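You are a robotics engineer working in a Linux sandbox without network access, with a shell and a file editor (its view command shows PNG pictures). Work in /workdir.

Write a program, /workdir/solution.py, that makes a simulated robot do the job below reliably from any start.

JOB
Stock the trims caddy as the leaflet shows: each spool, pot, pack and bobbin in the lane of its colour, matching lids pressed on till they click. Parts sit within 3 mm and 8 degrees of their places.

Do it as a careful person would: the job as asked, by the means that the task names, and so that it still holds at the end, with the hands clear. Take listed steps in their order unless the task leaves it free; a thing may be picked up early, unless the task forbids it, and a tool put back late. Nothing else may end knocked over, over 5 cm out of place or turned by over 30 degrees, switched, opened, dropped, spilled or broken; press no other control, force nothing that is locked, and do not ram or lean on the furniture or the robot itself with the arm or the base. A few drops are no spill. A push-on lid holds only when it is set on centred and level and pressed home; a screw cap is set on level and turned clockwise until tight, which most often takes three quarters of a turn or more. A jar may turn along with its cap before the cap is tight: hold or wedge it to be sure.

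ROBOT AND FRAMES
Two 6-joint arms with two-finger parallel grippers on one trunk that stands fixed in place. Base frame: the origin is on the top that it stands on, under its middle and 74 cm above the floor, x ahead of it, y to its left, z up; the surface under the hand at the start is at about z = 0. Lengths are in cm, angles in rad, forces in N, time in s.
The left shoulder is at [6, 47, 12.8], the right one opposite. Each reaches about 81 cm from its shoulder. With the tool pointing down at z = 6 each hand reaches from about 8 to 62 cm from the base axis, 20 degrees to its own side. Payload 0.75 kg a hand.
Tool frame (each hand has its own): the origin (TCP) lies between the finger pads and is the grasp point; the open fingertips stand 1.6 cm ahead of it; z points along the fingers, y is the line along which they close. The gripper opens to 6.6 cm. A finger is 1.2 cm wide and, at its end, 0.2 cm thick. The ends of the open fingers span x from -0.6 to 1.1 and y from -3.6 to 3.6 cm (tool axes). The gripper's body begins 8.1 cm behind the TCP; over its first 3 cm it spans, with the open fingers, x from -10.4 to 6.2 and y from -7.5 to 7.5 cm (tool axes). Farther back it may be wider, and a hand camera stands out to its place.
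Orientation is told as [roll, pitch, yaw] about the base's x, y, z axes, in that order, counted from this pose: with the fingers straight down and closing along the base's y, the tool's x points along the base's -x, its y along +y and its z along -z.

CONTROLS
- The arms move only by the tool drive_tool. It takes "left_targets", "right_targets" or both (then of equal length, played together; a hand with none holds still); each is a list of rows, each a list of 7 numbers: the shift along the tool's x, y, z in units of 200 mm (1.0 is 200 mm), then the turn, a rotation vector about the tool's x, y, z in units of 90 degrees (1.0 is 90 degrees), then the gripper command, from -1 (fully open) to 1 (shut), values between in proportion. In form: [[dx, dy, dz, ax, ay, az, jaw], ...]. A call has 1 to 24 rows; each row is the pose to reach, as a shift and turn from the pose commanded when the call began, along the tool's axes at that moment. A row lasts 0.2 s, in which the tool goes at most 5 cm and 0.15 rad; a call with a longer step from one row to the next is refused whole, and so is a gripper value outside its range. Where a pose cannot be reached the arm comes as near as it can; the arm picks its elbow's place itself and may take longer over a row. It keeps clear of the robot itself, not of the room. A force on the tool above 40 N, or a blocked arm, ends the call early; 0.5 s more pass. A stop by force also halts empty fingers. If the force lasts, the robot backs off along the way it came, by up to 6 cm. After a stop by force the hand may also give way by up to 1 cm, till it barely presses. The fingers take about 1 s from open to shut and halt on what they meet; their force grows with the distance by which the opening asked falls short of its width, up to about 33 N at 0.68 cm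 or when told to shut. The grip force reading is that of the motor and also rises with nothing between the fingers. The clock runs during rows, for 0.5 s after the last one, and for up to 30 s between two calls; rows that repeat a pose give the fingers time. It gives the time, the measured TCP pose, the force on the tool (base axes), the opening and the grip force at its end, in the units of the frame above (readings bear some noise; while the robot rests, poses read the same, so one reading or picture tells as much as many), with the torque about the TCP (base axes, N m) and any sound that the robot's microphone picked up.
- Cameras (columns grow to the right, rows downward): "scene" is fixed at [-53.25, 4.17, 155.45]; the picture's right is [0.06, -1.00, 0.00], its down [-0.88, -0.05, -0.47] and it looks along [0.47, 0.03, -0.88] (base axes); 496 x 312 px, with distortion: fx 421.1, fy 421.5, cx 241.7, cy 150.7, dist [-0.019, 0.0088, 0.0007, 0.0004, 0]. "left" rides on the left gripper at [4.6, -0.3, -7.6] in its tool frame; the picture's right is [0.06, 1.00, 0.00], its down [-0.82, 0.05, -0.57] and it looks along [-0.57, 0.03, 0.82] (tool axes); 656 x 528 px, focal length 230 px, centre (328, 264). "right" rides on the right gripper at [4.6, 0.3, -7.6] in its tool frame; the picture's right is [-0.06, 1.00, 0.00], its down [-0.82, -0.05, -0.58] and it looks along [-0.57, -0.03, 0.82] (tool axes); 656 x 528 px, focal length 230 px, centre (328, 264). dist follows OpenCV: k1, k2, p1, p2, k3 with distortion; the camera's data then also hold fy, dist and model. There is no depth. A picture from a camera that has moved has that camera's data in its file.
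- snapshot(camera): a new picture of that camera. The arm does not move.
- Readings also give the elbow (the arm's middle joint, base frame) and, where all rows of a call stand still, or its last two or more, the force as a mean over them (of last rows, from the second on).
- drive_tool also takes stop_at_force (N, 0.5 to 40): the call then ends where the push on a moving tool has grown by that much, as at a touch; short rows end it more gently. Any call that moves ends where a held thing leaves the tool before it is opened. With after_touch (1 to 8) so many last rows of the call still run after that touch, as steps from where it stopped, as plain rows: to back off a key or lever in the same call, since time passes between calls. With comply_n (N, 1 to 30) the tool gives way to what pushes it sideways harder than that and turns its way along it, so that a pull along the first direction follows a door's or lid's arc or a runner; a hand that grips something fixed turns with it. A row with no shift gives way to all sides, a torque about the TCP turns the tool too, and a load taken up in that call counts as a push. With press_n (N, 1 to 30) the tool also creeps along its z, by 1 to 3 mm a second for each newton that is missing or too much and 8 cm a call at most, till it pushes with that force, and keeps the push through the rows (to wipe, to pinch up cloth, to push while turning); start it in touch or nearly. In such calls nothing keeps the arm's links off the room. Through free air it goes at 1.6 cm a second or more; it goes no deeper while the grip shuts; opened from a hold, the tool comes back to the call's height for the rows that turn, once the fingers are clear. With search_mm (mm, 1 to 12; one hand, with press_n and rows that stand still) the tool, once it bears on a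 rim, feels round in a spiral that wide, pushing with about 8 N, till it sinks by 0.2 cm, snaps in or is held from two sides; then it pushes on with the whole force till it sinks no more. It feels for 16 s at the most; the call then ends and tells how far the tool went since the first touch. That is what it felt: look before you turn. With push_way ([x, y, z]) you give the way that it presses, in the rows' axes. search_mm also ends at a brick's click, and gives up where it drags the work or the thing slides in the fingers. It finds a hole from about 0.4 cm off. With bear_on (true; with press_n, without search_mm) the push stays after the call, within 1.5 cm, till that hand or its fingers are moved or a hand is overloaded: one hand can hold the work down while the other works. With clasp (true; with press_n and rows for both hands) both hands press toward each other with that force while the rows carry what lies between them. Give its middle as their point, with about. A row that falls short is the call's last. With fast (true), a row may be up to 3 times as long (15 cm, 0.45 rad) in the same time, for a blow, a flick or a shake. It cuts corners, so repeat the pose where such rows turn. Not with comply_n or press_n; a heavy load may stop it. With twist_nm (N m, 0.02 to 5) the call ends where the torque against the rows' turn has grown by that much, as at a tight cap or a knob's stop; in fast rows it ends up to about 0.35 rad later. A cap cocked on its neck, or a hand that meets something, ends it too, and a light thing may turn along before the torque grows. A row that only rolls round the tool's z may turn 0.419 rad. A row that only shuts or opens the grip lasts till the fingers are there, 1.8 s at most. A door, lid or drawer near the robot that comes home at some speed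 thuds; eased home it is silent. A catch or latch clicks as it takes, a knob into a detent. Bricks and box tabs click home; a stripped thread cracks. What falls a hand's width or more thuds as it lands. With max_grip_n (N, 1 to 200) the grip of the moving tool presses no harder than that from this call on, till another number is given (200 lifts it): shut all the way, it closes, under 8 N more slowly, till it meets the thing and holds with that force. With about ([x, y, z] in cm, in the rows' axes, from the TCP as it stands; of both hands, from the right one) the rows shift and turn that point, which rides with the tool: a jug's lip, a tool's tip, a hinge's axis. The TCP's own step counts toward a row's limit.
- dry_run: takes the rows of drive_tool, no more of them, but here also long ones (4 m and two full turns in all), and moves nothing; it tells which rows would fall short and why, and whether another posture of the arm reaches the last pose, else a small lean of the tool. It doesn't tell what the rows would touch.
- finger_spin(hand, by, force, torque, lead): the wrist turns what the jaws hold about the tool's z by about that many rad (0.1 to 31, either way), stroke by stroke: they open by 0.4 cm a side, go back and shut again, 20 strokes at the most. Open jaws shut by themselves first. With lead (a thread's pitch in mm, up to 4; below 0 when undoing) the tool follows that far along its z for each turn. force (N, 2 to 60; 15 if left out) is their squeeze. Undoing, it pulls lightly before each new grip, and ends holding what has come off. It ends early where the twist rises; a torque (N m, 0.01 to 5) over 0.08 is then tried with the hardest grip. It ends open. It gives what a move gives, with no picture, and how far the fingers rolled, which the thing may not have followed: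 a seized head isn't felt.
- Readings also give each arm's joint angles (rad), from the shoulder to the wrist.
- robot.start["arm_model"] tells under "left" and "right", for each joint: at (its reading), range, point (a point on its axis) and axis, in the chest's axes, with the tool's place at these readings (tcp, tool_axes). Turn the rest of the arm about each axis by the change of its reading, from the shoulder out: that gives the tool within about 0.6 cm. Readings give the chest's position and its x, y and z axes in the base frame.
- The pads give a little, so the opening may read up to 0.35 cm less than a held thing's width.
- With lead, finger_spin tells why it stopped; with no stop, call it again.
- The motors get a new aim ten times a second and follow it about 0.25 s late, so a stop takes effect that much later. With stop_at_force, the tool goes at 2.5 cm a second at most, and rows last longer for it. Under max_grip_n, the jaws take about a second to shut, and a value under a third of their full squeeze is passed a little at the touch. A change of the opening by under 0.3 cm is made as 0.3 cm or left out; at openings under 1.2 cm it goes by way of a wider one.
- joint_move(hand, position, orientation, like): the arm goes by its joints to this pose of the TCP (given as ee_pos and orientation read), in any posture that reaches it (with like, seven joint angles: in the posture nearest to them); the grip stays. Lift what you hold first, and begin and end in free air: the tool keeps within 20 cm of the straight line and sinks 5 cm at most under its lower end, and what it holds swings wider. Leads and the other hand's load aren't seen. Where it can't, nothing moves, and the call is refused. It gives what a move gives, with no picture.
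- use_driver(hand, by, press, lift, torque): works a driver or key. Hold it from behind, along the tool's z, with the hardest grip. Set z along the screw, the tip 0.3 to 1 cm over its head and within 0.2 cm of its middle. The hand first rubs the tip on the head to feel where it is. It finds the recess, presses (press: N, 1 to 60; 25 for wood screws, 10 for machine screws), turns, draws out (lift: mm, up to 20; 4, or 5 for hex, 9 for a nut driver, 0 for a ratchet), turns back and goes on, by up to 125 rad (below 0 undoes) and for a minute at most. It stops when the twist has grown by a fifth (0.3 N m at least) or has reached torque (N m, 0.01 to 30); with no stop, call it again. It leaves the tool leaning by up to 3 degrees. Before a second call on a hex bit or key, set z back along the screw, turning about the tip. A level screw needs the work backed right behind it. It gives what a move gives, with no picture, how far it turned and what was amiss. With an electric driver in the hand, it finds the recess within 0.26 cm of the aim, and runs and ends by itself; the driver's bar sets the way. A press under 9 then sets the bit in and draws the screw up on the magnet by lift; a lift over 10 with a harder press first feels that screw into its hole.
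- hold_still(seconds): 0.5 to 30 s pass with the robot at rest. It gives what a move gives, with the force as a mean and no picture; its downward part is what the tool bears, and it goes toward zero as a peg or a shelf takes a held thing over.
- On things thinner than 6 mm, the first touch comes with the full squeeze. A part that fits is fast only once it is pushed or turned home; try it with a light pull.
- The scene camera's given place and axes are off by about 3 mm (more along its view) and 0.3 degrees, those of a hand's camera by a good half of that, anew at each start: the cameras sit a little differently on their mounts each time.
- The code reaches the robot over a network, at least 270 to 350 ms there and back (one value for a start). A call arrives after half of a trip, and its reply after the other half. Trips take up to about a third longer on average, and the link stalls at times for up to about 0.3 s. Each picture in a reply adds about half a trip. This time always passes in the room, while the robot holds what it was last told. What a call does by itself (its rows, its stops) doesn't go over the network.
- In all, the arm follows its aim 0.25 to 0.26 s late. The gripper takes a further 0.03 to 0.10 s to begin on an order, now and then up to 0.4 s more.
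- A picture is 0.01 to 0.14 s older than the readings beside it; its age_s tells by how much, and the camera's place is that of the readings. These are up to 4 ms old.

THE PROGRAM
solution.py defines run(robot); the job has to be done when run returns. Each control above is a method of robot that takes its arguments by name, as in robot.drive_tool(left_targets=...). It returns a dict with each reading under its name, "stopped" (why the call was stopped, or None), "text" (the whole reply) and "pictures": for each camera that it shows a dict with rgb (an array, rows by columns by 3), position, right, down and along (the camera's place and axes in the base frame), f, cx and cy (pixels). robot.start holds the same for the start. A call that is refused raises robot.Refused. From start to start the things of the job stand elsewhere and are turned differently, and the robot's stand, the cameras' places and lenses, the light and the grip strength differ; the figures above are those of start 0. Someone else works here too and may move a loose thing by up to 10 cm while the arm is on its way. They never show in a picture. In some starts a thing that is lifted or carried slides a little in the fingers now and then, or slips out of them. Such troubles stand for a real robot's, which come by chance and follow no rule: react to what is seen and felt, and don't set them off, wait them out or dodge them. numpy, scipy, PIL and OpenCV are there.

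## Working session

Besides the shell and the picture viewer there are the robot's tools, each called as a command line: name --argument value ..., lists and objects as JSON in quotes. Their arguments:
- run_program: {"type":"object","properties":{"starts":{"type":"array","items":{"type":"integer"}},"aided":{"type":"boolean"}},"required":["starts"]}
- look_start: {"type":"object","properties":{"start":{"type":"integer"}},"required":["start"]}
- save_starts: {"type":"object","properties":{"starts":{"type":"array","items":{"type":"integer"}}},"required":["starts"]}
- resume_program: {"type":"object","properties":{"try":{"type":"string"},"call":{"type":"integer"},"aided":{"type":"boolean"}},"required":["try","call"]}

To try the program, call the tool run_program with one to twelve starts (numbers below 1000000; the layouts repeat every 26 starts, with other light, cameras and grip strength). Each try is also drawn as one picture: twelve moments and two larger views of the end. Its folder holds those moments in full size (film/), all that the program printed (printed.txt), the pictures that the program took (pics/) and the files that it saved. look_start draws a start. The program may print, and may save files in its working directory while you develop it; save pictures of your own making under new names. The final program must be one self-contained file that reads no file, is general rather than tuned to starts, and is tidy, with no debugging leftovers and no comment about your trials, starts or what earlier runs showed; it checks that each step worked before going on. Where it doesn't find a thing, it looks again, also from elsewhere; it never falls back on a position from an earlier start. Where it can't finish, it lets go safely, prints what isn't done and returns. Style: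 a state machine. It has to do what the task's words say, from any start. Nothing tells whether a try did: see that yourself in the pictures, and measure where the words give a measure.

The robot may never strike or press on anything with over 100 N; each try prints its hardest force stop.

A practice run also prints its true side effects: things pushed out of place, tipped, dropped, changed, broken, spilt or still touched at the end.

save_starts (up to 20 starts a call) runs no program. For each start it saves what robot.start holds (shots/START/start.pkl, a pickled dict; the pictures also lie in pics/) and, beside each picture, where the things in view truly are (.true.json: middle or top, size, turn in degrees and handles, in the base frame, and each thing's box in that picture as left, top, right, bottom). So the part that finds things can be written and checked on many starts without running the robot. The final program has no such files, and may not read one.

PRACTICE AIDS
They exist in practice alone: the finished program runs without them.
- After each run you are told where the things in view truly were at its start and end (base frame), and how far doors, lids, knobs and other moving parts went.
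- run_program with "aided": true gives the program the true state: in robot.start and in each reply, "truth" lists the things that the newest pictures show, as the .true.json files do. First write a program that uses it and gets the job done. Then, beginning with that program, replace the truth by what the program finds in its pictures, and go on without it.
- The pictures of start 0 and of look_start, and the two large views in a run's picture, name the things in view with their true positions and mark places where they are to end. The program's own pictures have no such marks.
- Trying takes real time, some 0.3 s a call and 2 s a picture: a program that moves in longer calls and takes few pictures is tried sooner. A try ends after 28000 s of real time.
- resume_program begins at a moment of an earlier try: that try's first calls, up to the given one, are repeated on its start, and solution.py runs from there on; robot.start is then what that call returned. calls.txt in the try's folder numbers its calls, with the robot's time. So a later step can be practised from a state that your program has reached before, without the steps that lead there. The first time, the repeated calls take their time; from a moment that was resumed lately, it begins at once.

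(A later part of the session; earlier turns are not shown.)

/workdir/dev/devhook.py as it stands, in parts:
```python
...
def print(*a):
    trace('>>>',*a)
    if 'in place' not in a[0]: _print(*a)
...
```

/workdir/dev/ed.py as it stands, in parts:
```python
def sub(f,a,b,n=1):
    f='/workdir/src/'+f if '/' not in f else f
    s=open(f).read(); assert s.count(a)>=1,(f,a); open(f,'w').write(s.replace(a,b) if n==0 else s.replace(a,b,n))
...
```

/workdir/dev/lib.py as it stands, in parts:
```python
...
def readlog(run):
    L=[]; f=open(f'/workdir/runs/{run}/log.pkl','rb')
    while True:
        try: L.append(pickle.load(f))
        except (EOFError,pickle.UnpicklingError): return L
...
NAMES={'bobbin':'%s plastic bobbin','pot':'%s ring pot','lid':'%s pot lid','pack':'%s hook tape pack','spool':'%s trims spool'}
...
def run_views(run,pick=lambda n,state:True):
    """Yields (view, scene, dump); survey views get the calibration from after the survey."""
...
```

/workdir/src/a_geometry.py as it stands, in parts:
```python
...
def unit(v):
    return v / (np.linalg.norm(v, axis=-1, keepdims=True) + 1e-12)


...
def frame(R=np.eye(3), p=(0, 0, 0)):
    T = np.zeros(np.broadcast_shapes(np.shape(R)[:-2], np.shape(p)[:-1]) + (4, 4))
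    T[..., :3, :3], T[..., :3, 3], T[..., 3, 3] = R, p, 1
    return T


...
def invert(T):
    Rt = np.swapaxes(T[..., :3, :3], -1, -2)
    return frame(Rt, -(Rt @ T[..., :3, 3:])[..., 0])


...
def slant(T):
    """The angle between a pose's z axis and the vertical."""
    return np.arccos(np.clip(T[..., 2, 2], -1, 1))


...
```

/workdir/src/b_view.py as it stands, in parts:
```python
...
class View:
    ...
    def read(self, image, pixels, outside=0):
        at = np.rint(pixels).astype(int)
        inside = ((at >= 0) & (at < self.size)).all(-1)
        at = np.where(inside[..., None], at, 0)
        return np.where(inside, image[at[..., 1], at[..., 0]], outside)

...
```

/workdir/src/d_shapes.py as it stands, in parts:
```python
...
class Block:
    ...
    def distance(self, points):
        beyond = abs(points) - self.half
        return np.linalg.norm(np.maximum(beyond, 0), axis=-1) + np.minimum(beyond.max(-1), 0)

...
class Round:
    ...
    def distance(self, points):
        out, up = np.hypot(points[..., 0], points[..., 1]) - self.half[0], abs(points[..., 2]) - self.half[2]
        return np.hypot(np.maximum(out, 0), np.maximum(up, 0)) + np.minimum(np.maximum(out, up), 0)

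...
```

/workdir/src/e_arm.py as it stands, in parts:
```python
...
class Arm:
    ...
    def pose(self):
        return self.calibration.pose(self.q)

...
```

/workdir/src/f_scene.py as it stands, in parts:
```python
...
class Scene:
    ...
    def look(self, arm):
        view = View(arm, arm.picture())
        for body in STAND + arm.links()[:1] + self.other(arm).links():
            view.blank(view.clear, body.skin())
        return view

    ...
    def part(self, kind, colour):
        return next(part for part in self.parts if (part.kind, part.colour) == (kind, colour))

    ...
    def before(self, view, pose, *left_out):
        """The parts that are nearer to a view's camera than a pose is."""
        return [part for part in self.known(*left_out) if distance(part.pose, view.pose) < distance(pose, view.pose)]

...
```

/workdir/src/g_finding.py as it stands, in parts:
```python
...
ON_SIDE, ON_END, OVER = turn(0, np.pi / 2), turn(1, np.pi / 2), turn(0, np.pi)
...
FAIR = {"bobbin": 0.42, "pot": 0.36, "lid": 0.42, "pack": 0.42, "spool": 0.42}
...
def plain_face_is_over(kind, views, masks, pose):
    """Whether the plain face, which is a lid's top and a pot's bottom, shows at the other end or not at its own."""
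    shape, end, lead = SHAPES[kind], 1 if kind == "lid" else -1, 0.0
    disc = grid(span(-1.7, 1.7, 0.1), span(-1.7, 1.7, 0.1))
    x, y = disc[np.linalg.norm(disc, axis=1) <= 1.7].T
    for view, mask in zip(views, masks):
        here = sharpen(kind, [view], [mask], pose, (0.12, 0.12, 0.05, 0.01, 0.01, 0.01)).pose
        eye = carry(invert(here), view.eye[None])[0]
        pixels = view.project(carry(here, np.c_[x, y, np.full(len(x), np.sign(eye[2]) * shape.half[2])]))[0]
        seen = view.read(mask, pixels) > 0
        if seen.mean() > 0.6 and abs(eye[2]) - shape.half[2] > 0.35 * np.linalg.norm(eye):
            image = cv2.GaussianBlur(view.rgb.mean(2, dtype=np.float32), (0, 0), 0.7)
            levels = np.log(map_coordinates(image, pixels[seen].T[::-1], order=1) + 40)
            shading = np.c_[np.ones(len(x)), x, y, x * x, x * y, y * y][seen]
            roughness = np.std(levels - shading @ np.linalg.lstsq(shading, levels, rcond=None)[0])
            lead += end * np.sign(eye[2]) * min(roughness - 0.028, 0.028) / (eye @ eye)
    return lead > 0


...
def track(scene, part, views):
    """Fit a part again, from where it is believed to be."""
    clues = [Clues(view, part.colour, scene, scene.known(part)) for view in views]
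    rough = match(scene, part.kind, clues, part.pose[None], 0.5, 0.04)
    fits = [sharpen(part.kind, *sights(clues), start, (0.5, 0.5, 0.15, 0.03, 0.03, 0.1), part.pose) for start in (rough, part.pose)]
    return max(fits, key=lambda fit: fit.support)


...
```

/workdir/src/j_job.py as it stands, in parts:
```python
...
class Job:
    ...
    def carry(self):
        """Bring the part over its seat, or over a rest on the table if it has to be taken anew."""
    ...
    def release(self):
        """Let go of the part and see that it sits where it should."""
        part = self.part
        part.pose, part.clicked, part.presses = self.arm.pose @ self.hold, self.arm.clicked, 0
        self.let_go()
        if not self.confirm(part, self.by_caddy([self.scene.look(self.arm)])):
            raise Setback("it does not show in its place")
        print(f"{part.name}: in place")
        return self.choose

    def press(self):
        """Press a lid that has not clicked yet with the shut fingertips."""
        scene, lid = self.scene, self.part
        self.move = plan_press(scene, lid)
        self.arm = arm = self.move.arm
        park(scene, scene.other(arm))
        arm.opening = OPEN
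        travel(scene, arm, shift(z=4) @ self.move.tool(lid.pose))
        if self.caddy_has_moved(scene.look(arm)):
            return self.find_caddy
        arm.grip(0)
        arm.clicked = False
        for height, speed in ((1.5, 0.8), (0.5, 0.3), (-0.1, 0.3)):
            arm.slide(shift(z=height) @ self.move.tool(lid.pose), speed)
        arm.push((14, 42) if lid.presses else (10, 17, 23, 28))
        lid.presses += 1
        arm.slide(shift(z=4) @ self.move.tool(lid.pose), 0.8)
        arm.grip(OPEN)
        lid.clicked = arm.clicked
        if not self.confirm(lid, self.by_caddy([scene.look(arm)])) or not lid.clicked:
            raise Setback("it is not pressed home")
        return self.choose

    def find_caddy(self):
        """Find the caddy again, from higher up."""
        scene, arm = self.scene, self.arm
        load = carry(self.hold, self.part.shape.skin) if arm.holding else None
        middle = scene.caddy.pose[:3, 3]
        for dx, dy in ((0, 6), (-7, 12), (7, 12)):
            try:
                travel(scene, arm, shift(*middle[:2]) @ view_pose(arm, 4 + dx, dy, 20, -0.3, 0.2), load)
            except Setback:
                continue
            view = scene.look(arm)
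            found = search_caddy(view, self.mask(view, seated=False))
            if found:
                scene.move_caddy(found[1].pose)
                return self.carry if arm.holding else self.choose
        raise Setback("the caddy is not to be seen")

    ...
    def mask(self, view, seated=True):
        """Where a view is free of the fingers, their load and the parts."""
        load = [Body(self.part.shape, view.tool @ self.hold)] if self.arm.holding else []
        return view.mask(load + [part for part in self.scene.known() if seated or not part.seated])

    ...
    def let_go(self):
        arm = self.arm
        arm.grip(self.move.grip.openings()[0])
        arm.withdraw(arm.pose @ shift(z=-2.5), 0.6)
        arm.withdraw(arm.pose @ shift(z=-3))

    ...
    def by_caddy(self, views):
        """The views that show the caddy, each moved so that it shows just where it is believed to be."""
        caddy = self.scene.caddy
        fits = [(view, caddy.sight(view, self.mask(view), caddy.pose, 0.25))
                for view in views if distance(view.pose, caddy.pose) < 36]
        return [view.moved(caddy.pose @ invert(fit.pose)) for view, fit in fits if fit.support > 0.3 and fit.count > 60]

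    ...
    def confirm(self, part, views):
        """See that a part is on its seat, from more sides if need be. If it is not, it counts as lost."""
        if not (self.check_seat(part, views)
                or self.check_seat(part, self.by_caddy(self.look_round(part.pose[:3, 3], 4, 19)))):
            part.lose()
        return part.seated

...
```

```bash
cd /workdir && cat dev/devhook.py dev/lib.py dev/t_cases.py dev/ed.py dev/build.py dev/x7.py; ls runs | tail -8
```

```text
import pickle,time,os,traceback
np.set_printoptions(suppress=True,linewidth=170,precision=2)
_print=print
TRACE=open('trace.txt','w') if os.path.basename(os.getcwd())[:3].isdigit() else open('/dev/null','w')
def trace(*a): _print(*a,file=TRACE,flush=True)
def print(*a):
    trace('>>>',*a)
    if 'in place' not in a[0]: _print(*a)
class Rec:
    def __init__(s,robot):
        s.robot=robot; s.start=robot.start; s.Refused=robot.Refused; s.last={k:v for k,v in robot.start.items() if k!='pictures'}; s.n=0; s.truth={}; s.npic=0
        s.f=open('log.pkl','wb'); s.put(dict(kind='start',r=robot.start)); globals()['REC']=s; s.see(robot.start)
    def see(s,r):
        for t in r.get('truth') or []: s.truth[t['name']]=dict(t,n=s.n)
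    def put(s,e): pickle.dump(e,s.f); s.f.flush()
    def note(s,**k): s.put(dict(kind='note',n=s.n,**k))
    def save(s): s.f.close()
    def __getattr__(s,name):
        def call(**k):
            r=getattr(s.robot,name)(**k); s.n+=1; s.see(r)
            if name!='snapshot': s.last=r
            e=dict(r); e.pop('text',None)
            if r.get('stopped') or r.get('heard'): trace('   #%d'%s.n,name,r.get('stopped'),r.get('heard'))
            if name=='snapshot': e['pictures']={c:{a:(cv2.imencode('.jpg',b,[cv2.IMWRITE_JPEG_QUALITY,97,cv2.IMWRITE_JPEG_SAMPLING_FACTOR,cv2.IMWRITE_JPEG_SAMPLING_FACTOR_444])[1].tobytes() if a=='rgb' else b) for a,b in p.items()} for c,p in r['pictures'].items()}
            s.put(dict(kind=name,n=s.n,args=k,r=e)); return r
        return call
_NAMES={'bobbin':'%s plastic bobbin','pot':'%s ring pot','lid':'%s pot lid','pack':'%s hook tape pack','spool':'%s trims spool'}
def _true(part):
    t=REC.truth.get(_NAMES[part.kind]%part.colour); c=REC.truth.get('trims caddy')
    if not t or not c: return ''
    e=carry(invert(frame(turn(2,np.radians(c['yaw'])),c['centre'][:2]+[1.8])@part.seat),np.array([t['centre']]))[0]
    return 'true %s %s|%d'%('seat' if np.hypot(*e[:2])<2 else 'at',e.round(1) if np.hypot(*e[:2])<2 else t['centre'],t['tilt'])
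def _dump(job):
    sc=job.scene
    return dict(arms={a.side:(a.calibration.offsets,a.mount,a.table_colour,a.q,a.gap) for a in sc.arms},caddy=sc.caddy.pose,boards=[b.pose for b in sc.boards],leaflet=sc.leaflet.pose,parts=[(p.pose,p.seated) for p in sc.parts],part=job.part and sc.parts.index(job.part),hold=job.hold,place=job.place,arm=job.arm.side)
def _wrap_state(name):
    f=getattr(Job,name)
    def g(self):
        globals()['JOB']=self; REC.note(tag='state',state=name,**_dump(self))
        trace('[%d %.0fs] %s'%(REC.n,REC.last['t'],name),self.part.name if self.part and name in('approach','seek','press') else '',_true(self.part) if self.part and name in('approach','release','choose','seek','press') else '')
        try: r=f(self)
        except Setback: raise
        except Exception: trace(traceback.format_exc()); raise
        if name=='survey' and self.scene.cloth: REC.note(tag='cloth',cloth=self.scene.cloth.__dict__)
        return r
    setattr(Job,name,g)
for _n in('wake','survey','choose','seek','approach','grasp','carry','set_down','insert','press','release','find_caddy','inspect','recover','finish'):
    if hasattr(Job,_n): _wrap_state(_n)
def _wrap(name,after,owner=None):
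    f=getattr(owner,name) if owner else globals()[name]
    def g(*a,**k):
        r=f(*a,**k); after(r,*a,**k); return r
    if owner: setattr(owner,name,g)
    else: globals()[name]=g
_mm=np.array([10,10,10,57.3,57.3,57.3])
_wrap('look',lambda v,sc,a:(setattr(v,'n',REC.n),REC.note(tag='view',**_dump(JOB))),Scene)
_wrap('track',lambda f,sc,p,v:trace('   track #%d %.2f/%d'%(v[-1].n,f.support,f.count),(step_between(p.pose,f.pose)*_mm).round(1)))
_wrap('fit_held',lambda f,p,v,h:trace('   held #%d %.2f/%d'%(v.n,f.support,f.count),(step_between(v.tool@h,f.pose)*_mm).round(1),_true(p)))
_wrap('is_seated',lambda r,sc,p,v:trace('   seated? %s %s'%(p.name,[w.n for w in v]),r,_true(p)))
_wrap('sight',lambda f,l,v,m,P,d:trace('   %s #%d %.2f/%d'%(type(l).__name__,v.n,f.support,f.count),(step_between(P,f.pose)*_mm).round(1)),Landmark)
_wrap('plan_move',lambda m,sc,p:m and trace('   plan',m.arm.side,'cost %.1f lean %.0f'%(m.cost,180-np.degrees(slant(m.tool(p.pose)))),'grip',m.grip.poses[0][:3,3],'%.0f'%(180-np.degrees(slant(m.grip.poses[0]))),'rest',None if m.rest is None else (m.rest[:3,3].round(),round(np.degrees(slant(m.rest))))))
_wrap('identify',lambda r,sc,ps,c,s:r and trace('   found',r[0].name,'%.2f'%r[1].support,r[1].pose[:3,3],'%.0f'%np.degrees(slant(r[1].pose)),_true(r[0])))
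_wrap('rummage',lambda r,sc,p,v:trace('   rummage',len(v),p.pose is not None and (p.pose[:3,3].round(1),round(np.degrees(slant(p.pose)))),_true(p)))
_wrap('fit_mount',lambda m,v:trace('   mount',m[:3,3]))
def _slid(r,a,T,speed=1.5,**k):
    if speed<=.5: trace('      slide #%d z %.2f'%(REC.n,T[2,3]),((a.pose-T)[:3,3]*10).round(1),a.force,'gap',a.gap)
_wrap('slide',_slid,Arm)
_wrap('feel',lambda r,a:trace('      feel',a.pose[:3,3],a.force),Arm)
_push,_play=Arm.push,Arm.play
def _pushed(a,F):
    z=a.pose[2,3]; P=a.pose
    def play(path,*x,**k): _play(a,path,*x,**k); trace('      push #%d'%REC.n,((a.pose-P)[:3,3]*10).round(1),a.force,a.clicked)
    trace('      PUSH',F,a.force); a.play=play
    try: _push(a,F)
    finally: del a.play
Arm.push=_pushed
import glob,sys,pickle,time,os
sys.path.insert(0,'/workdir/dev')
for _f in sorted(glob.glob(os.environ.get('SRC','/workdir/src')+'/*.py')): exec(compile(open(_f).read(),_f,'exec'))
from mont import mont
np.set_printoptions(suppress=True,linewidth=170,precision=2)
def ori2R(o): return Rotation.from_euler('xyz',o).as_matrix()@DOWNWARD
class FakeArm:
    def __init__(s,side): s.side=side; s.calibration=Calibration(side); s.mount=None
    def take(s,r,pic):
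        T=frame(ori2R(r[s.side+'_orientation']),r[s.side+'_ee_pos']); s.q=arm_joints(SHOULDERS[s.side],T); s.gap=r[s.side+'_finger_gap']
        if s.mount is None:
            U,_,V=np.linalg.svd(np.array([pic['right'],pic['down'],pic['along']]).T); s.mount=invert(T)@frame(U@V,pic['position'])
def load_views(run):
    L=[e for e in pickle.load(open(f'/workdir/runs/{run}/log.pkl','rb')) if 'pic' in e]; arms={s:FakeArm(s) for s in SHOULDERS}; V=[]
    for s in arms:
        P=[e['pic']['rgb'] for e in L if e['side']==s][:2]
        if P: arms[s].table_colour=table_colour(P)
    for e in L:
        a=arms[e['side']]; a.take(e['r'],e['pic']); v=View(a,e['pic']); v.tag=e['tag']; v.truth=e.get('truth'); V.append(v)
    return arms,V
PAL=np.array([[160,160,160],[0,0,0],[200,100,255],[80,200,80],[0,140,200],[255,0,0]],np.uint8)
def bgr(v,k=1,gamma=1):
    im=np.ascontiguousarray(v.rgb[...,::-1])
    if gamma!=1: im=(255*(im/255.)**gamma).astype(np.uint8)
    return cv2.resize(im,None,fx=k,fy=k,interpolation=cv2.INTER_CUBIC) if k!=1 else im
def dots(im,v,X,k=1,col=(0,255,0),r=0):
    u,d=v.project(X)
    for a in u[d>1]:
        if abs(a).max()<3000: cv2.circle(im,tuple(np.rint((a+.5)*k-.5).astype(int).tolist()),r,col,-1)
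    return im
def readlog(run):
    L=[]; f=open(f'/workdir/runs/{run}/log.pkl','rb')
    while True:
        try: L.append(pickle.load(f))
        except (EOFError,pickle.UnpicklingError): return L
def getpic(run,e):
    side=e['args']['camera']; p=dict(e['r']['pictures'][side]); 
    if p['rgb'] is None:
        im=cv2.imread(f"/workdir/runs/{run}/pics/{e['n']:03d}_{side}.png"); p['rgb']=None if im is None else np.ascontiguousarray(im[...,::-1])
    else: p['rgb']=cv2.imdecode(np.frombuffer(p['rgb'],np.uint8),1)
    return side,p
def noted(run,tags):
    """(note, view) pairs for notes that follow a snapshot"""
    out=[]
    for e in readlog(run):
        if e['kind']=='start' or e['kind']=='drive_tool': last=e['r']
        if e['kind']=='snapshot': snap,at=e,last
        if e['kind']=='note' and e['tag'] in tags:
            side,p=getpic(run,snap)
            if p['rgb'] is None: continue
            a=FakeArm(side); a.mount=e['mount']; a.calibration=Calibration(side,e['cal']); a.table_colour=e['colour']; a.take(at,p); out.append((e,View(a,p)))
    return out
def draw(v,shape,pose,k=4,size=130,gamma=.8):
    im=bgr(v,k,gamma); P,_=shape.outline(carry(invert(pose),v.eye[None])[0]); dots(im,v,carry(pose,P),k,(0,255,0),1 if k>3 else 0)
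    c=np.clip(v.project(pose[:3,3])[0],size//2,v.size-size//2).astype(int); return im[(c[1]-size//2)*k:(c[1]+size//2)*k,(c[0]-size//2)*k:(c[0]+size//2)*k]
def commands(run):
    out=[]; C={}
    for e in readlog(run):
        r=e.get('r')
        rd=lambda s: frame(ori2R(r[s+'_orientation']),r[s+'_ee_pos'])
        if e['kind']=='start':
            for s in SHOULDERS: C[s]=rd(s)
        if e['kind']=='joint_move': C[e['args']['hand']]=frame(ori2R(e['args']['orientation']),e['args']['position'])
        if e['kind']=='drive_tool':
            s='left' if 'left_targets' in e['args'] else 'right'; row=np.array(e['args'][s+'_targets'][-1]); C[s]=C[s]@nudge(np.r_[row[:3]*20,row[3:6]*np.pi/2])
            if r['stopped']: C[s]=rd(s)
            out.append(dict(side=s,n=e['n'],qc=arm_joints(SHOULDERS[s],C[s]),q=arm_joints(SHOULDERS[s],rd(s)),C=C[s],T=rd(s),r=r,args=e['args']))
    return out
NAMES={'bobbin':'%s plastic bobbin','pot':'%s ring pot','lid':'%s pot lid','pack':'%s hook tape pack','spool':'%s trims spool'}
def load_cal(s):
    arms,V=load_views('010_start%d'%s); C=pickle.load(open('/workdir/dev/cal%d.pkl'%s,'rb'))
    for k,a in arms.items(): a.calibration=Calibration(k,C['cal'][k][0]); a.mount=C['cal'][k][1]
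    for v in V: v.locate()
    cad=Caddy(); cad.pose=C['cad']; boards=[Board(),Board()]
    for b,p in zip(boards,C['boards']): b.pose=p
    c=C['truth']['trims caddy']; W=cad.pose@invert(frame(turn(2,np.radians(c['yaw'])),c['centre'][:2]+[1.8]))
    T={(k,col):(carry(W,np.array([C['truth'][n%col]['centre']]))[0],C['truth'][n%col]) for k,n in NAMES.items() for col in COLOURS if n%col in C['truth']}
    return arms,V,cad,boards,T
def load_scene(s):
    arms,V,cad,boards,T=load_cal(s); sc=Scene.__new__(Scene); sc.caddy=cad; sc.boards=boards; sc.parts=[Part(k,c) for k in KINDS for c in COLOURS]; sc.arms=[]
    for side in('right','left'):
        a=Arm.__new__(Arm); a.side=side; a.shoulder=SHOULDERS[side]; a.calibration=arms[side].calibration; a.mount=arms[side].mount; a.opening=OPEN; a.gap=OPEN
        a.q=a.command=a.calibration.joints(frame(aim(0),(32,42*np.sign(a.shoulder[1]),22))); sc.arms.append(a)
    vs=[v for v in V if v.tag!='start']
    for v in vs:
        for b in STAND: v.blank(v.clear,carry(b.pose,b.shape.skin))
    sc.leaflet=Leaflet(); sc.leaflet.pose=sc.leaflet.search(vs,[v.mask() for v in vs],(40,62),(-18,18)); sc.cloth=Heap(vs)
    return sc,vs,T
class Shell: pass
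def restore(d,cloth=None):
    """A Scene from a dump."""
    sc=Scene.__new__(Scene); sc.arms=[]
    for side in('right','left'):
        a=Arm.__new__(Arm); a.side=side; a.shoulder=SHOULDERS[side]; o,a.mount,a.table_colour,a.q,a.gap=d['arms'][side]; a.calibration=Calibration(side,o); a.command=a.q; a.opening=OPEN; a.sag=np.zeros(6); sc.arms.append(a)
    sc.parts=[Part(k,c) for k in KINDS for c in COLOURS]
    for p,(P,s) in zip(sc.parts,d['parts']): p.pose,p.seated=P,s
    sc.caddy=Caddy(); sc.caddy.pose=d['caddy']; sc.boards=[]
    for P in d['boards']: b=Board(); b.pose=P; sc.boards.append(b)
    sc.leaflet=Leaflet(); sc.leaflet.pose=d['leaflet']; sc.cloth=None
    if cloth: sc.cloth=Heap.__new__(Heap); sc.cloth.__dict__.update(cloth)
    return sc
def run_views(run,pick=lambda n,state:True):
    """Yields (view, scene, dump); survey views get the calibration from after the survey."""
    L=readlog(run); after=next((e for e in L if e.get('tag')=='state' and e['state']=='choose'),None); cloth=next((e['cloth'] for e in L if e.get('tag')=='cloth'),None); state=None
    for e in L:
        if e['kind']=='snapshot': snap=e
        if e.get('tag')=='state': state=e['state']
        if e.get('tag')=='view' and pick(e['n'],state):
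            d=dict(e,state=state)
            if state=='survey' and after: d.update({k:after[k] for k in('caddy','boards','leaflet','parts')},arms={s:after['arms'][s][:3]+e['arms'][s][3:] for s in SHOULDERS})
            sc=restore(d,cloth); side,p=getpic(run,snap); a=sc.arms[side=='left']; a.picture=lambda:p
            v=sc.look(a); v.n=e['n']; v.truth={t['name']:t for t in snap['r'].get('truth') or []}; v.run=run
            v.part=None if d['part'] is None else sc.parts[d['part']]
            v.load=[Body(v.part.shape,v.tool@d['hold'])] if d['hold'] is not None and v.part and state in('carry','insert','press','set_down','grasp') else []
            yield v,sc,d
def one_view(run,n): return next(run_views(run,lambda k,s:k==n))
def held_view(h):
    v=View.__new__(View); v.__dict__.update(h['view'])
    for k in('rgb','kinds','clear'): setattr(v,k,cv2.imdecode(getattr(v,k),cv2.IMREAD_UNCHANGED))
    return v
def held_err(h,pose):
    """z error in mm, tilt estimate and true tilt, xy error"""
    t=h['t']
    if not t: return None
    c=carry(h['W'],np.array([t['centre']]))[0]; s=np.degrees(slant(pose)); tt=t['tilt']
    return (pose[:3,3]-c)*10,min(s,180-s),min(tt,180-tt)
def jac(sh,q):
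    T=arm_chain(sh,q)[2]; J=np.zeros((6,6))
    for i in range(6):
        d=np.zeros(6); d[i]=1e-5; T2=arm_chain(sh,q+d)[2]; s=step_between(T,T2)/1e-5
        J[:3,i]=T[:3,:3]@s[:3]/100; J[3:,i]=T[:3,:3]@s[3:]
    return J
def seat_groups(runs):
    for run in runs:
        for g in pickle.load(open(f'/workdir/dev/seat/{run}.pkl','rb')):
            g['views']=[held_view(dict(view=v)) for v in g['views']]; yield g,restore(g['dump'])
exec(open('/workdir/dev/lib.py').read())
# every multi-view group with a part that is astray near the caddy or upside down
def cases(runs):
    for g,sc in seat_groups(runs):
        if len(g['views'])<int(os.environ.get('MINV',4)): continue
        L=[e for e in readlog_cached(g['run']) if e['kind']=='snapshot' and e['n']<=g['n']]; T={}
        for e in L:
            for t in e['r'].get('truth') or []: T[t['name']]=dict(t,n=e['n'])
        c=T['trims caddy']; W=sc.caddy.pose@invert(frame(turn(2,np.radians(c['yaw'])),c['centre'][:2]+[1.8]))
        g['T']={p.name:(carry(W,np.array([T[NAMES[p.kind]%p.colour]['centre']]))[0],T[NAMES[p.kind]%p.colour]) for p in sc.parts if NAMES[p.kind]%p.colour in T}
        yield g,sc
import functools
@functools.cache
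def readlog_cached(run): return [e if e['kind']!='snapshot' else dict(e,r={'truth':e['r'].get('truth')}) for e in readlog(run)]
def crop(v,X,k=3,size=100,gamma=.8):
    c=np.clip(v.project(X)[0],size//2,v.size-size//2).astype(int); return bgr(v,k,gamma)[(c[1]-size//2)*k:(c[1]+size//2)*k,(c[0]-size//2)*k:(c[0]+size//2)*k]
if __name__=='__main__':
    for g,sc in cases(sys.argv[1:]):
        p=sc.parts[g['dump']['part']]; X,t=g['T'][p.name]
        print(g['run'],g['n'],g['state'],p.name,X.round(1),t['tilt'],t.get('yaw'),'in caddy',carry(invert(sc.caddy.pose@p.seat),X[None])[0].round(1))
def sub(f,a,b,n=1):
    f='/workdir/src/'+f if '/' not in f else f
    s=open(f).read(); assert s.count(a)>=1,(f,a); open(f,'w').write(s.replace(a,b) if n==0 else s.replace(a,b,n))
def block(f,start,end,new):
    """Replace from the line that begins with start up to (not including) the one that begins with end."""
    f='/workdir/src/'+f if '/' not in f else f
    s=open(f).read(); a=s.index(start); b=s.index(end,a+1) if end else len(s); open(f,'w').write(s[:a]+new+s[b:])
import glob,sys
src=''.join(open(f).read() for f in sorted(glob.glob('/workdir/src/*.py')))
if len(sys.argv)>1 and sys.argv[1]!='final':
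    src+='\n\n'+open('/workdir/dev/devhook.py').read()
    for f in sys.argv[1:]:
        if f!='log': src+='\n\n'+open(f).read()
    src+='\n\n_run=run\ndef run(robot):\n    r=Rec(robot)\n    try: _run(r)\n    finally: r.save()\n'
open('/workdir/solution.py','w').write(src)
compile(src,'solution.py','exec'); print(len(src.splitlines()),'lines')
# practice: let each part fall once near its seat, to exercise the recovery
_rng=np.random.default_rng(); _fell=set(); _insert=Job.insert
def _drop(self):
    p,a=self.part,self.arm
    if p.name in _fell: return _insert(self)
    _fell.add(p.name); seat=self.scene.caddy.pose@self.place; r=_rng.choice([.2,.5,1.2,4.]); h=p.depth+_rng.uniform(.5,3.5)
    if r>1: h=max(h,6.)
    if p.kind=='pot': r,h=min(r,.7),p.depth+_rng.uniform(.5,2)
    w=_rng.uniform(0,6.28); a.slide(shift(r*np.cos(w),r*np.sin(w),h)@seat@invert(self.hold),.8)
    a.grip(min(a.gap+.9,OPEN)); trace('   DROP',p.name,r,round(h,1)); a.withdraw(shift(z=2)@a.pose); a.grip(0); a.gap=0.
    raise Setback('practice drop')
Job.insert=_drop
Job.inspect=lambda self:self.finish
020_start48
020_start51
021_start28
021_start39
021_start57
022_start54
022_start58
022_start60
```

```bash
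cd /workdir && cat dev/mk_seat.py dev/t_seat2.py; ls dev/seat | tail -8; ls runs/022*
```

```text
exec(open('/workdir/dev/lib.py').read())
# groups of views (one state call) with the truth about every seat
def pack(v):
    d={k:x for k,x in v.__dict__.items() if k not in('arm','truth','part','load')}
    for k in('rgb','kinds','clear'): d[k]=cv2.imencode('.png',d[k])[1]
    return d
for run in sys.argv[1:]:
    if os.path.exists(f'dev/seat/{run}.pkl'): continue
    L=readlog(run); truth={}; at={}; grp={}; g=0
    for e in L:
        if e.get('tag')=='state': g+=1
        if e['kind']=='snapshot':
            for t in e['r'].get('truth') or []: truth[t['name']]=dict(t,n=e['n'])
            at[e['n']]=dict(truth); grp[e['n']]=g
    G={}
    for v,sc,d in run_views(run,lambda n,s:s in('release','inspect','seek','press')):
        T=at[v.n]; c=T['trims caddy']; W=invert(frame(turn(2,np.radians(c['yaw'])),c['centre'][:2]+[1.8])); st={}
        for p in sc.parts:
            t=T.get(NAMES[p.kind]%p.colour)
            if t: st[p.name]=(carry(invert(p.seat)@W,np.array([t['centre']]))[0],min(t['tilt'],180-t['tilt']),v.n-t['n'])
        x=G.setdefault(grp[v.n],dict(run=run,state=d['state'],views=[])); x['views'].append(pack(v)); x['dump']=d; x['true']=st; x['n']=v.n
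    os.makedirs('dev/seat',exist_ok=True); pickle.dump(list(G.values()),open(f'dev/seat/{run}.pkl','wb')); print(run,len(G),[ (g['state'][0],len(g['views'])) for g in G.values() if g['state']!='release'])
exec(open('/workdir/dev/lib.py').read())
def steady(sc,views):
    out=[]
    for v in views:
        if np.linalg.norm(v.eye-sc.caddy.pose[:3,3])>36: continue
        f=sc.caddy.sight(v,v.mask(sc.known()),sc.caddy.pose,.25)
        if f.support>.3 and f.count>60: out.append(v.moved(sc.caddy.pose@invert(f.pose)))
    return out
import collections; C=collections.Counter()
_fo=fit_outline; FITS=[]
def fit_outline(*a,**k): f=_fo(*a,**k); FITS.append(f); return f
for g,sc in seat_groups(sys.argv[1:]):
    if g['state']=='press': continue
    V=steady(sc,g['views'])
    for i,p in enumerate(sc.parts):
        if g['state']=='release' and i!=g['dump']['part']: continue
        if g['state']=='seek' and i!=g['dump']['part'] and (p.pose is not None): continue
        if p.name not in g['true']: continue
        if p.kind=='pot' and np.linalg.norm(g['true'].get(p.colour+' lid',[np.ones(3)*9])[0])<1: continue
        if p.kind=='lid' and not sc.part('pot',p.colour).seated: continue
        e,t,age=g['true'][p.name]; ok=np.linalg.norm(e)<.31 and t<8; FITS.clear(); r=is_seated(sc,p,V); C[g['state'][:3],bool(ok),bool(r)]+=1
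        if r!=ok:
            b=max(FITS,key=lambda f:f.support) if FITS else None
            print(g['run'],g['n'],g['state'],p.name,'true',ok,e.round(1),t,b and '%.2f/%d down %.2f'%(b.support,b.count,FITS[-1].support),b and (step_between(sc.caddy.pose@p.seat,b.pose)*[10,10,10,57,57,57]).round())
print(sorted(C.items()))
020_start45.scene
020_start48.pkl
020_start48.scene
020_start51.pkl
020_start51.scene
021_start28.pkl
021_start39.pkl
021_start57.pkl
runs/022_start54:
calls.txt
film
film.png
log.pkl
pics
printed.txt
solution.py
trace.txt

runs/022_start58:
calls.txt
film
film.png
log.pkl
pics
printed.txt
solution.py
trace.txt

runs/022_start60:
calls.txt
film
film.png
log.pkl
pics
printed.txt
solution.py
trace.txt
```

```bash
cd /workdir && python - <<'EOF'
exec(open('dev/ed.py').read())
sub('g_finding.py','''            lead += end * np.sign(eye[2]) * min(roughness - 0.028, 0.028) / (eye @ eye)
''','''            head_on = abs(eye[2]) > 0.9 * np.linalg.norm(eye)
            lead += end * np.sign(eye[2]) * np.clip(roughness - 0.028, 0 if head_on else -1, 0.028) / (eye @ eye)
''')
sub('g_finding.py','''    """Whether the plain face, which is a lid's top and a pot's bottom, shows at the other end or not at its own."""
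''','''    """Whether the plain face, which is a lid's top and a pot's bottom, shows at the other end or not at its own.

    A hollow face can look plain when it is seen head on.
    """
''')
sub('j_job.py','''        part.pose, part.clicked, part.presses = self.arm.pose @ self.hold, self.arm.clicked, 0
        self.let_go()
        if not self.confirm(part, self.by_caddy([self.scene.look(self.arm)])):
''','''        part.pose, part.presses = self.arm.pose @ self.hold, 0
        self.let_go()
        view = self.scene.look(self.arm)
        part.clicked = self.arm.clicked
        if not self.confirm(part, self.by_caddy([view])):
''')
sub('j_job.py','''        lid.clicked = arm.clicked
        if not self.confirm(lid, self.by_caddy([scene.look(arm)])) or not lid.clicked:
''','''        view = scene.look(arm)
        lid.clicked = arm.clicked
        if not self.confirm(lid, self.by_caddy([view])) or not lid.clicked:
''')
EOF
cat > dev/t_flip.py <<'EOF'
exec(open('/workdir/dev/lib.py').read())
import collections; C=collections.Counter()
for run in sys.argv[1:]:
    L=readlog(run); want=set(); grp={}; g=0; truth={}; at={}
    for e in L:
        if e.get('tag')=='state': g+=1; st=e['state']; part=e['part']
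        if e['kind']=='snapshot':
            for t in e['r'].get('truth') or []: truth[t['name']]=t
            at[e['n']]=dict(truth); grp[e['n']]=g
            if st=='approach' and part is not None and 3<=part<9: want.add(e['n'])
    G=collections.defaultdict(list)
    for v,sc,d in run_views(run,lambda n,s:n in want):
        G[grp[v.n]].append(v); V=G[grp[v.n]]; p=v.part
        if p.pose is None: continue
        f=track(sc,p,V)
        if f.support<FAIR[p.kind] or distance(f.pose,p.pose)>1.5: continue
        t=at[v.n][NAMES[p.kind]%p.colour]; masks=[w.mask(sc.before(w,f.pose,p)) for w in V]
        a=plain_face_is_over(p.kind,V,masks,f.pose); b=plain_face_is_over(p.kind,V,masks,f.pose@frame(OVER))
        s=np.degrees(slant(f.pose)); wrong=abs(s-t['tilt'])>abs(180-s-t['tilt'])
        if abs(t['tilt']-90)<12: continue
        C[p.kind,bool(wrong),bool(a),bool(b)]+=1
        if a!=wrong or (a and b): print(run,v.n,p.name,'believed %.0f true %d'%(s,t['tilt']),a,b,[round(np.degrees(np.arccos(abs(unit(carry(invert(f.pose),w.eye[None])[0])[2])))) for w in V])
print(sorted(C.items()))
EOF
(python dev/t_flip.py 022_start60 022_start58 > /tmp/f1.txt 2>&1 &) ; python dev/t_flip.py 022_start54 021_start28 021_start39 021_start57; sleep 20; cat /tmp/f1.txt
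```

```text
021_start28 739 pink lid believed 1 true 180 False False [16]
[(('lid', False, False, False), 17), (('lid', False, False, True), 17), (('lid', True, False, False), 1), (('lid', True, True, False), 9), (('pot', False, False, False), 2), (('pot', False, False, True), 26)]
[(('lid', False, False, False), 15), (('lid', False, False, True), 15), (('lid', True, True, False), 4), (('pot', False, False, True), 14)]
```

```bash
cd /workdir && python dev/mk_seat.py 022_start54 022_start58 022_start60 >/dev/null 2>&1; R=$(ls dev/seat/*.pkl | xargs -n1 basename | sed 's/.pkl//' | grep -E '^(020|021|022)'); A=$(echo $R | cut -d' ' -f1-7); B=$(echo $R | cut -d' ' -f8-); echo $A; echo $B; (timeout 550 python dev/t_seat2.py $A > /tmp/s1.txt 2>&1 &); timeout 500 python dev/t_seat2.py $B; cat /tmp/s1.txt
```

```text
020_start31 020_start34 020_start36 020_start38 020_start40 020_start42 020_start44
020_start45 020_start48 020_start51 021_start28 021_start39 021_start57 022_start54 022_start58 022_start60
020_start45 325 release pink lid true True [-0.  -0.   0.2] 0 0.45/140 down 0.40 [-1.  0.  0. -0. -0. -0.]
021_start28 766 release pink lid true False [-0.3 -0.   0.7] 0 0.64/138 down 0.56 [ 2.  1. -6.  0. -2. -0.]
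[(('ins', True, True), 36), (('rel', False, False), 4), (('rel', False, True), 1), (('rel', True, False), 1), (('rel', True, True), 102), (('see', False, False), 186), (('see', True, True), 18)]
020_start40 101 release black bobbin true True [-0.2  0.1  0. ] 0 0.38/90 down 0.35 [-1.  1. -1.  8.  2. -0.]
[(('ins', True, True), 84), (('rel', True, False), 1), (('rel', True, True), 104), (('see', False, False), 1)]
```

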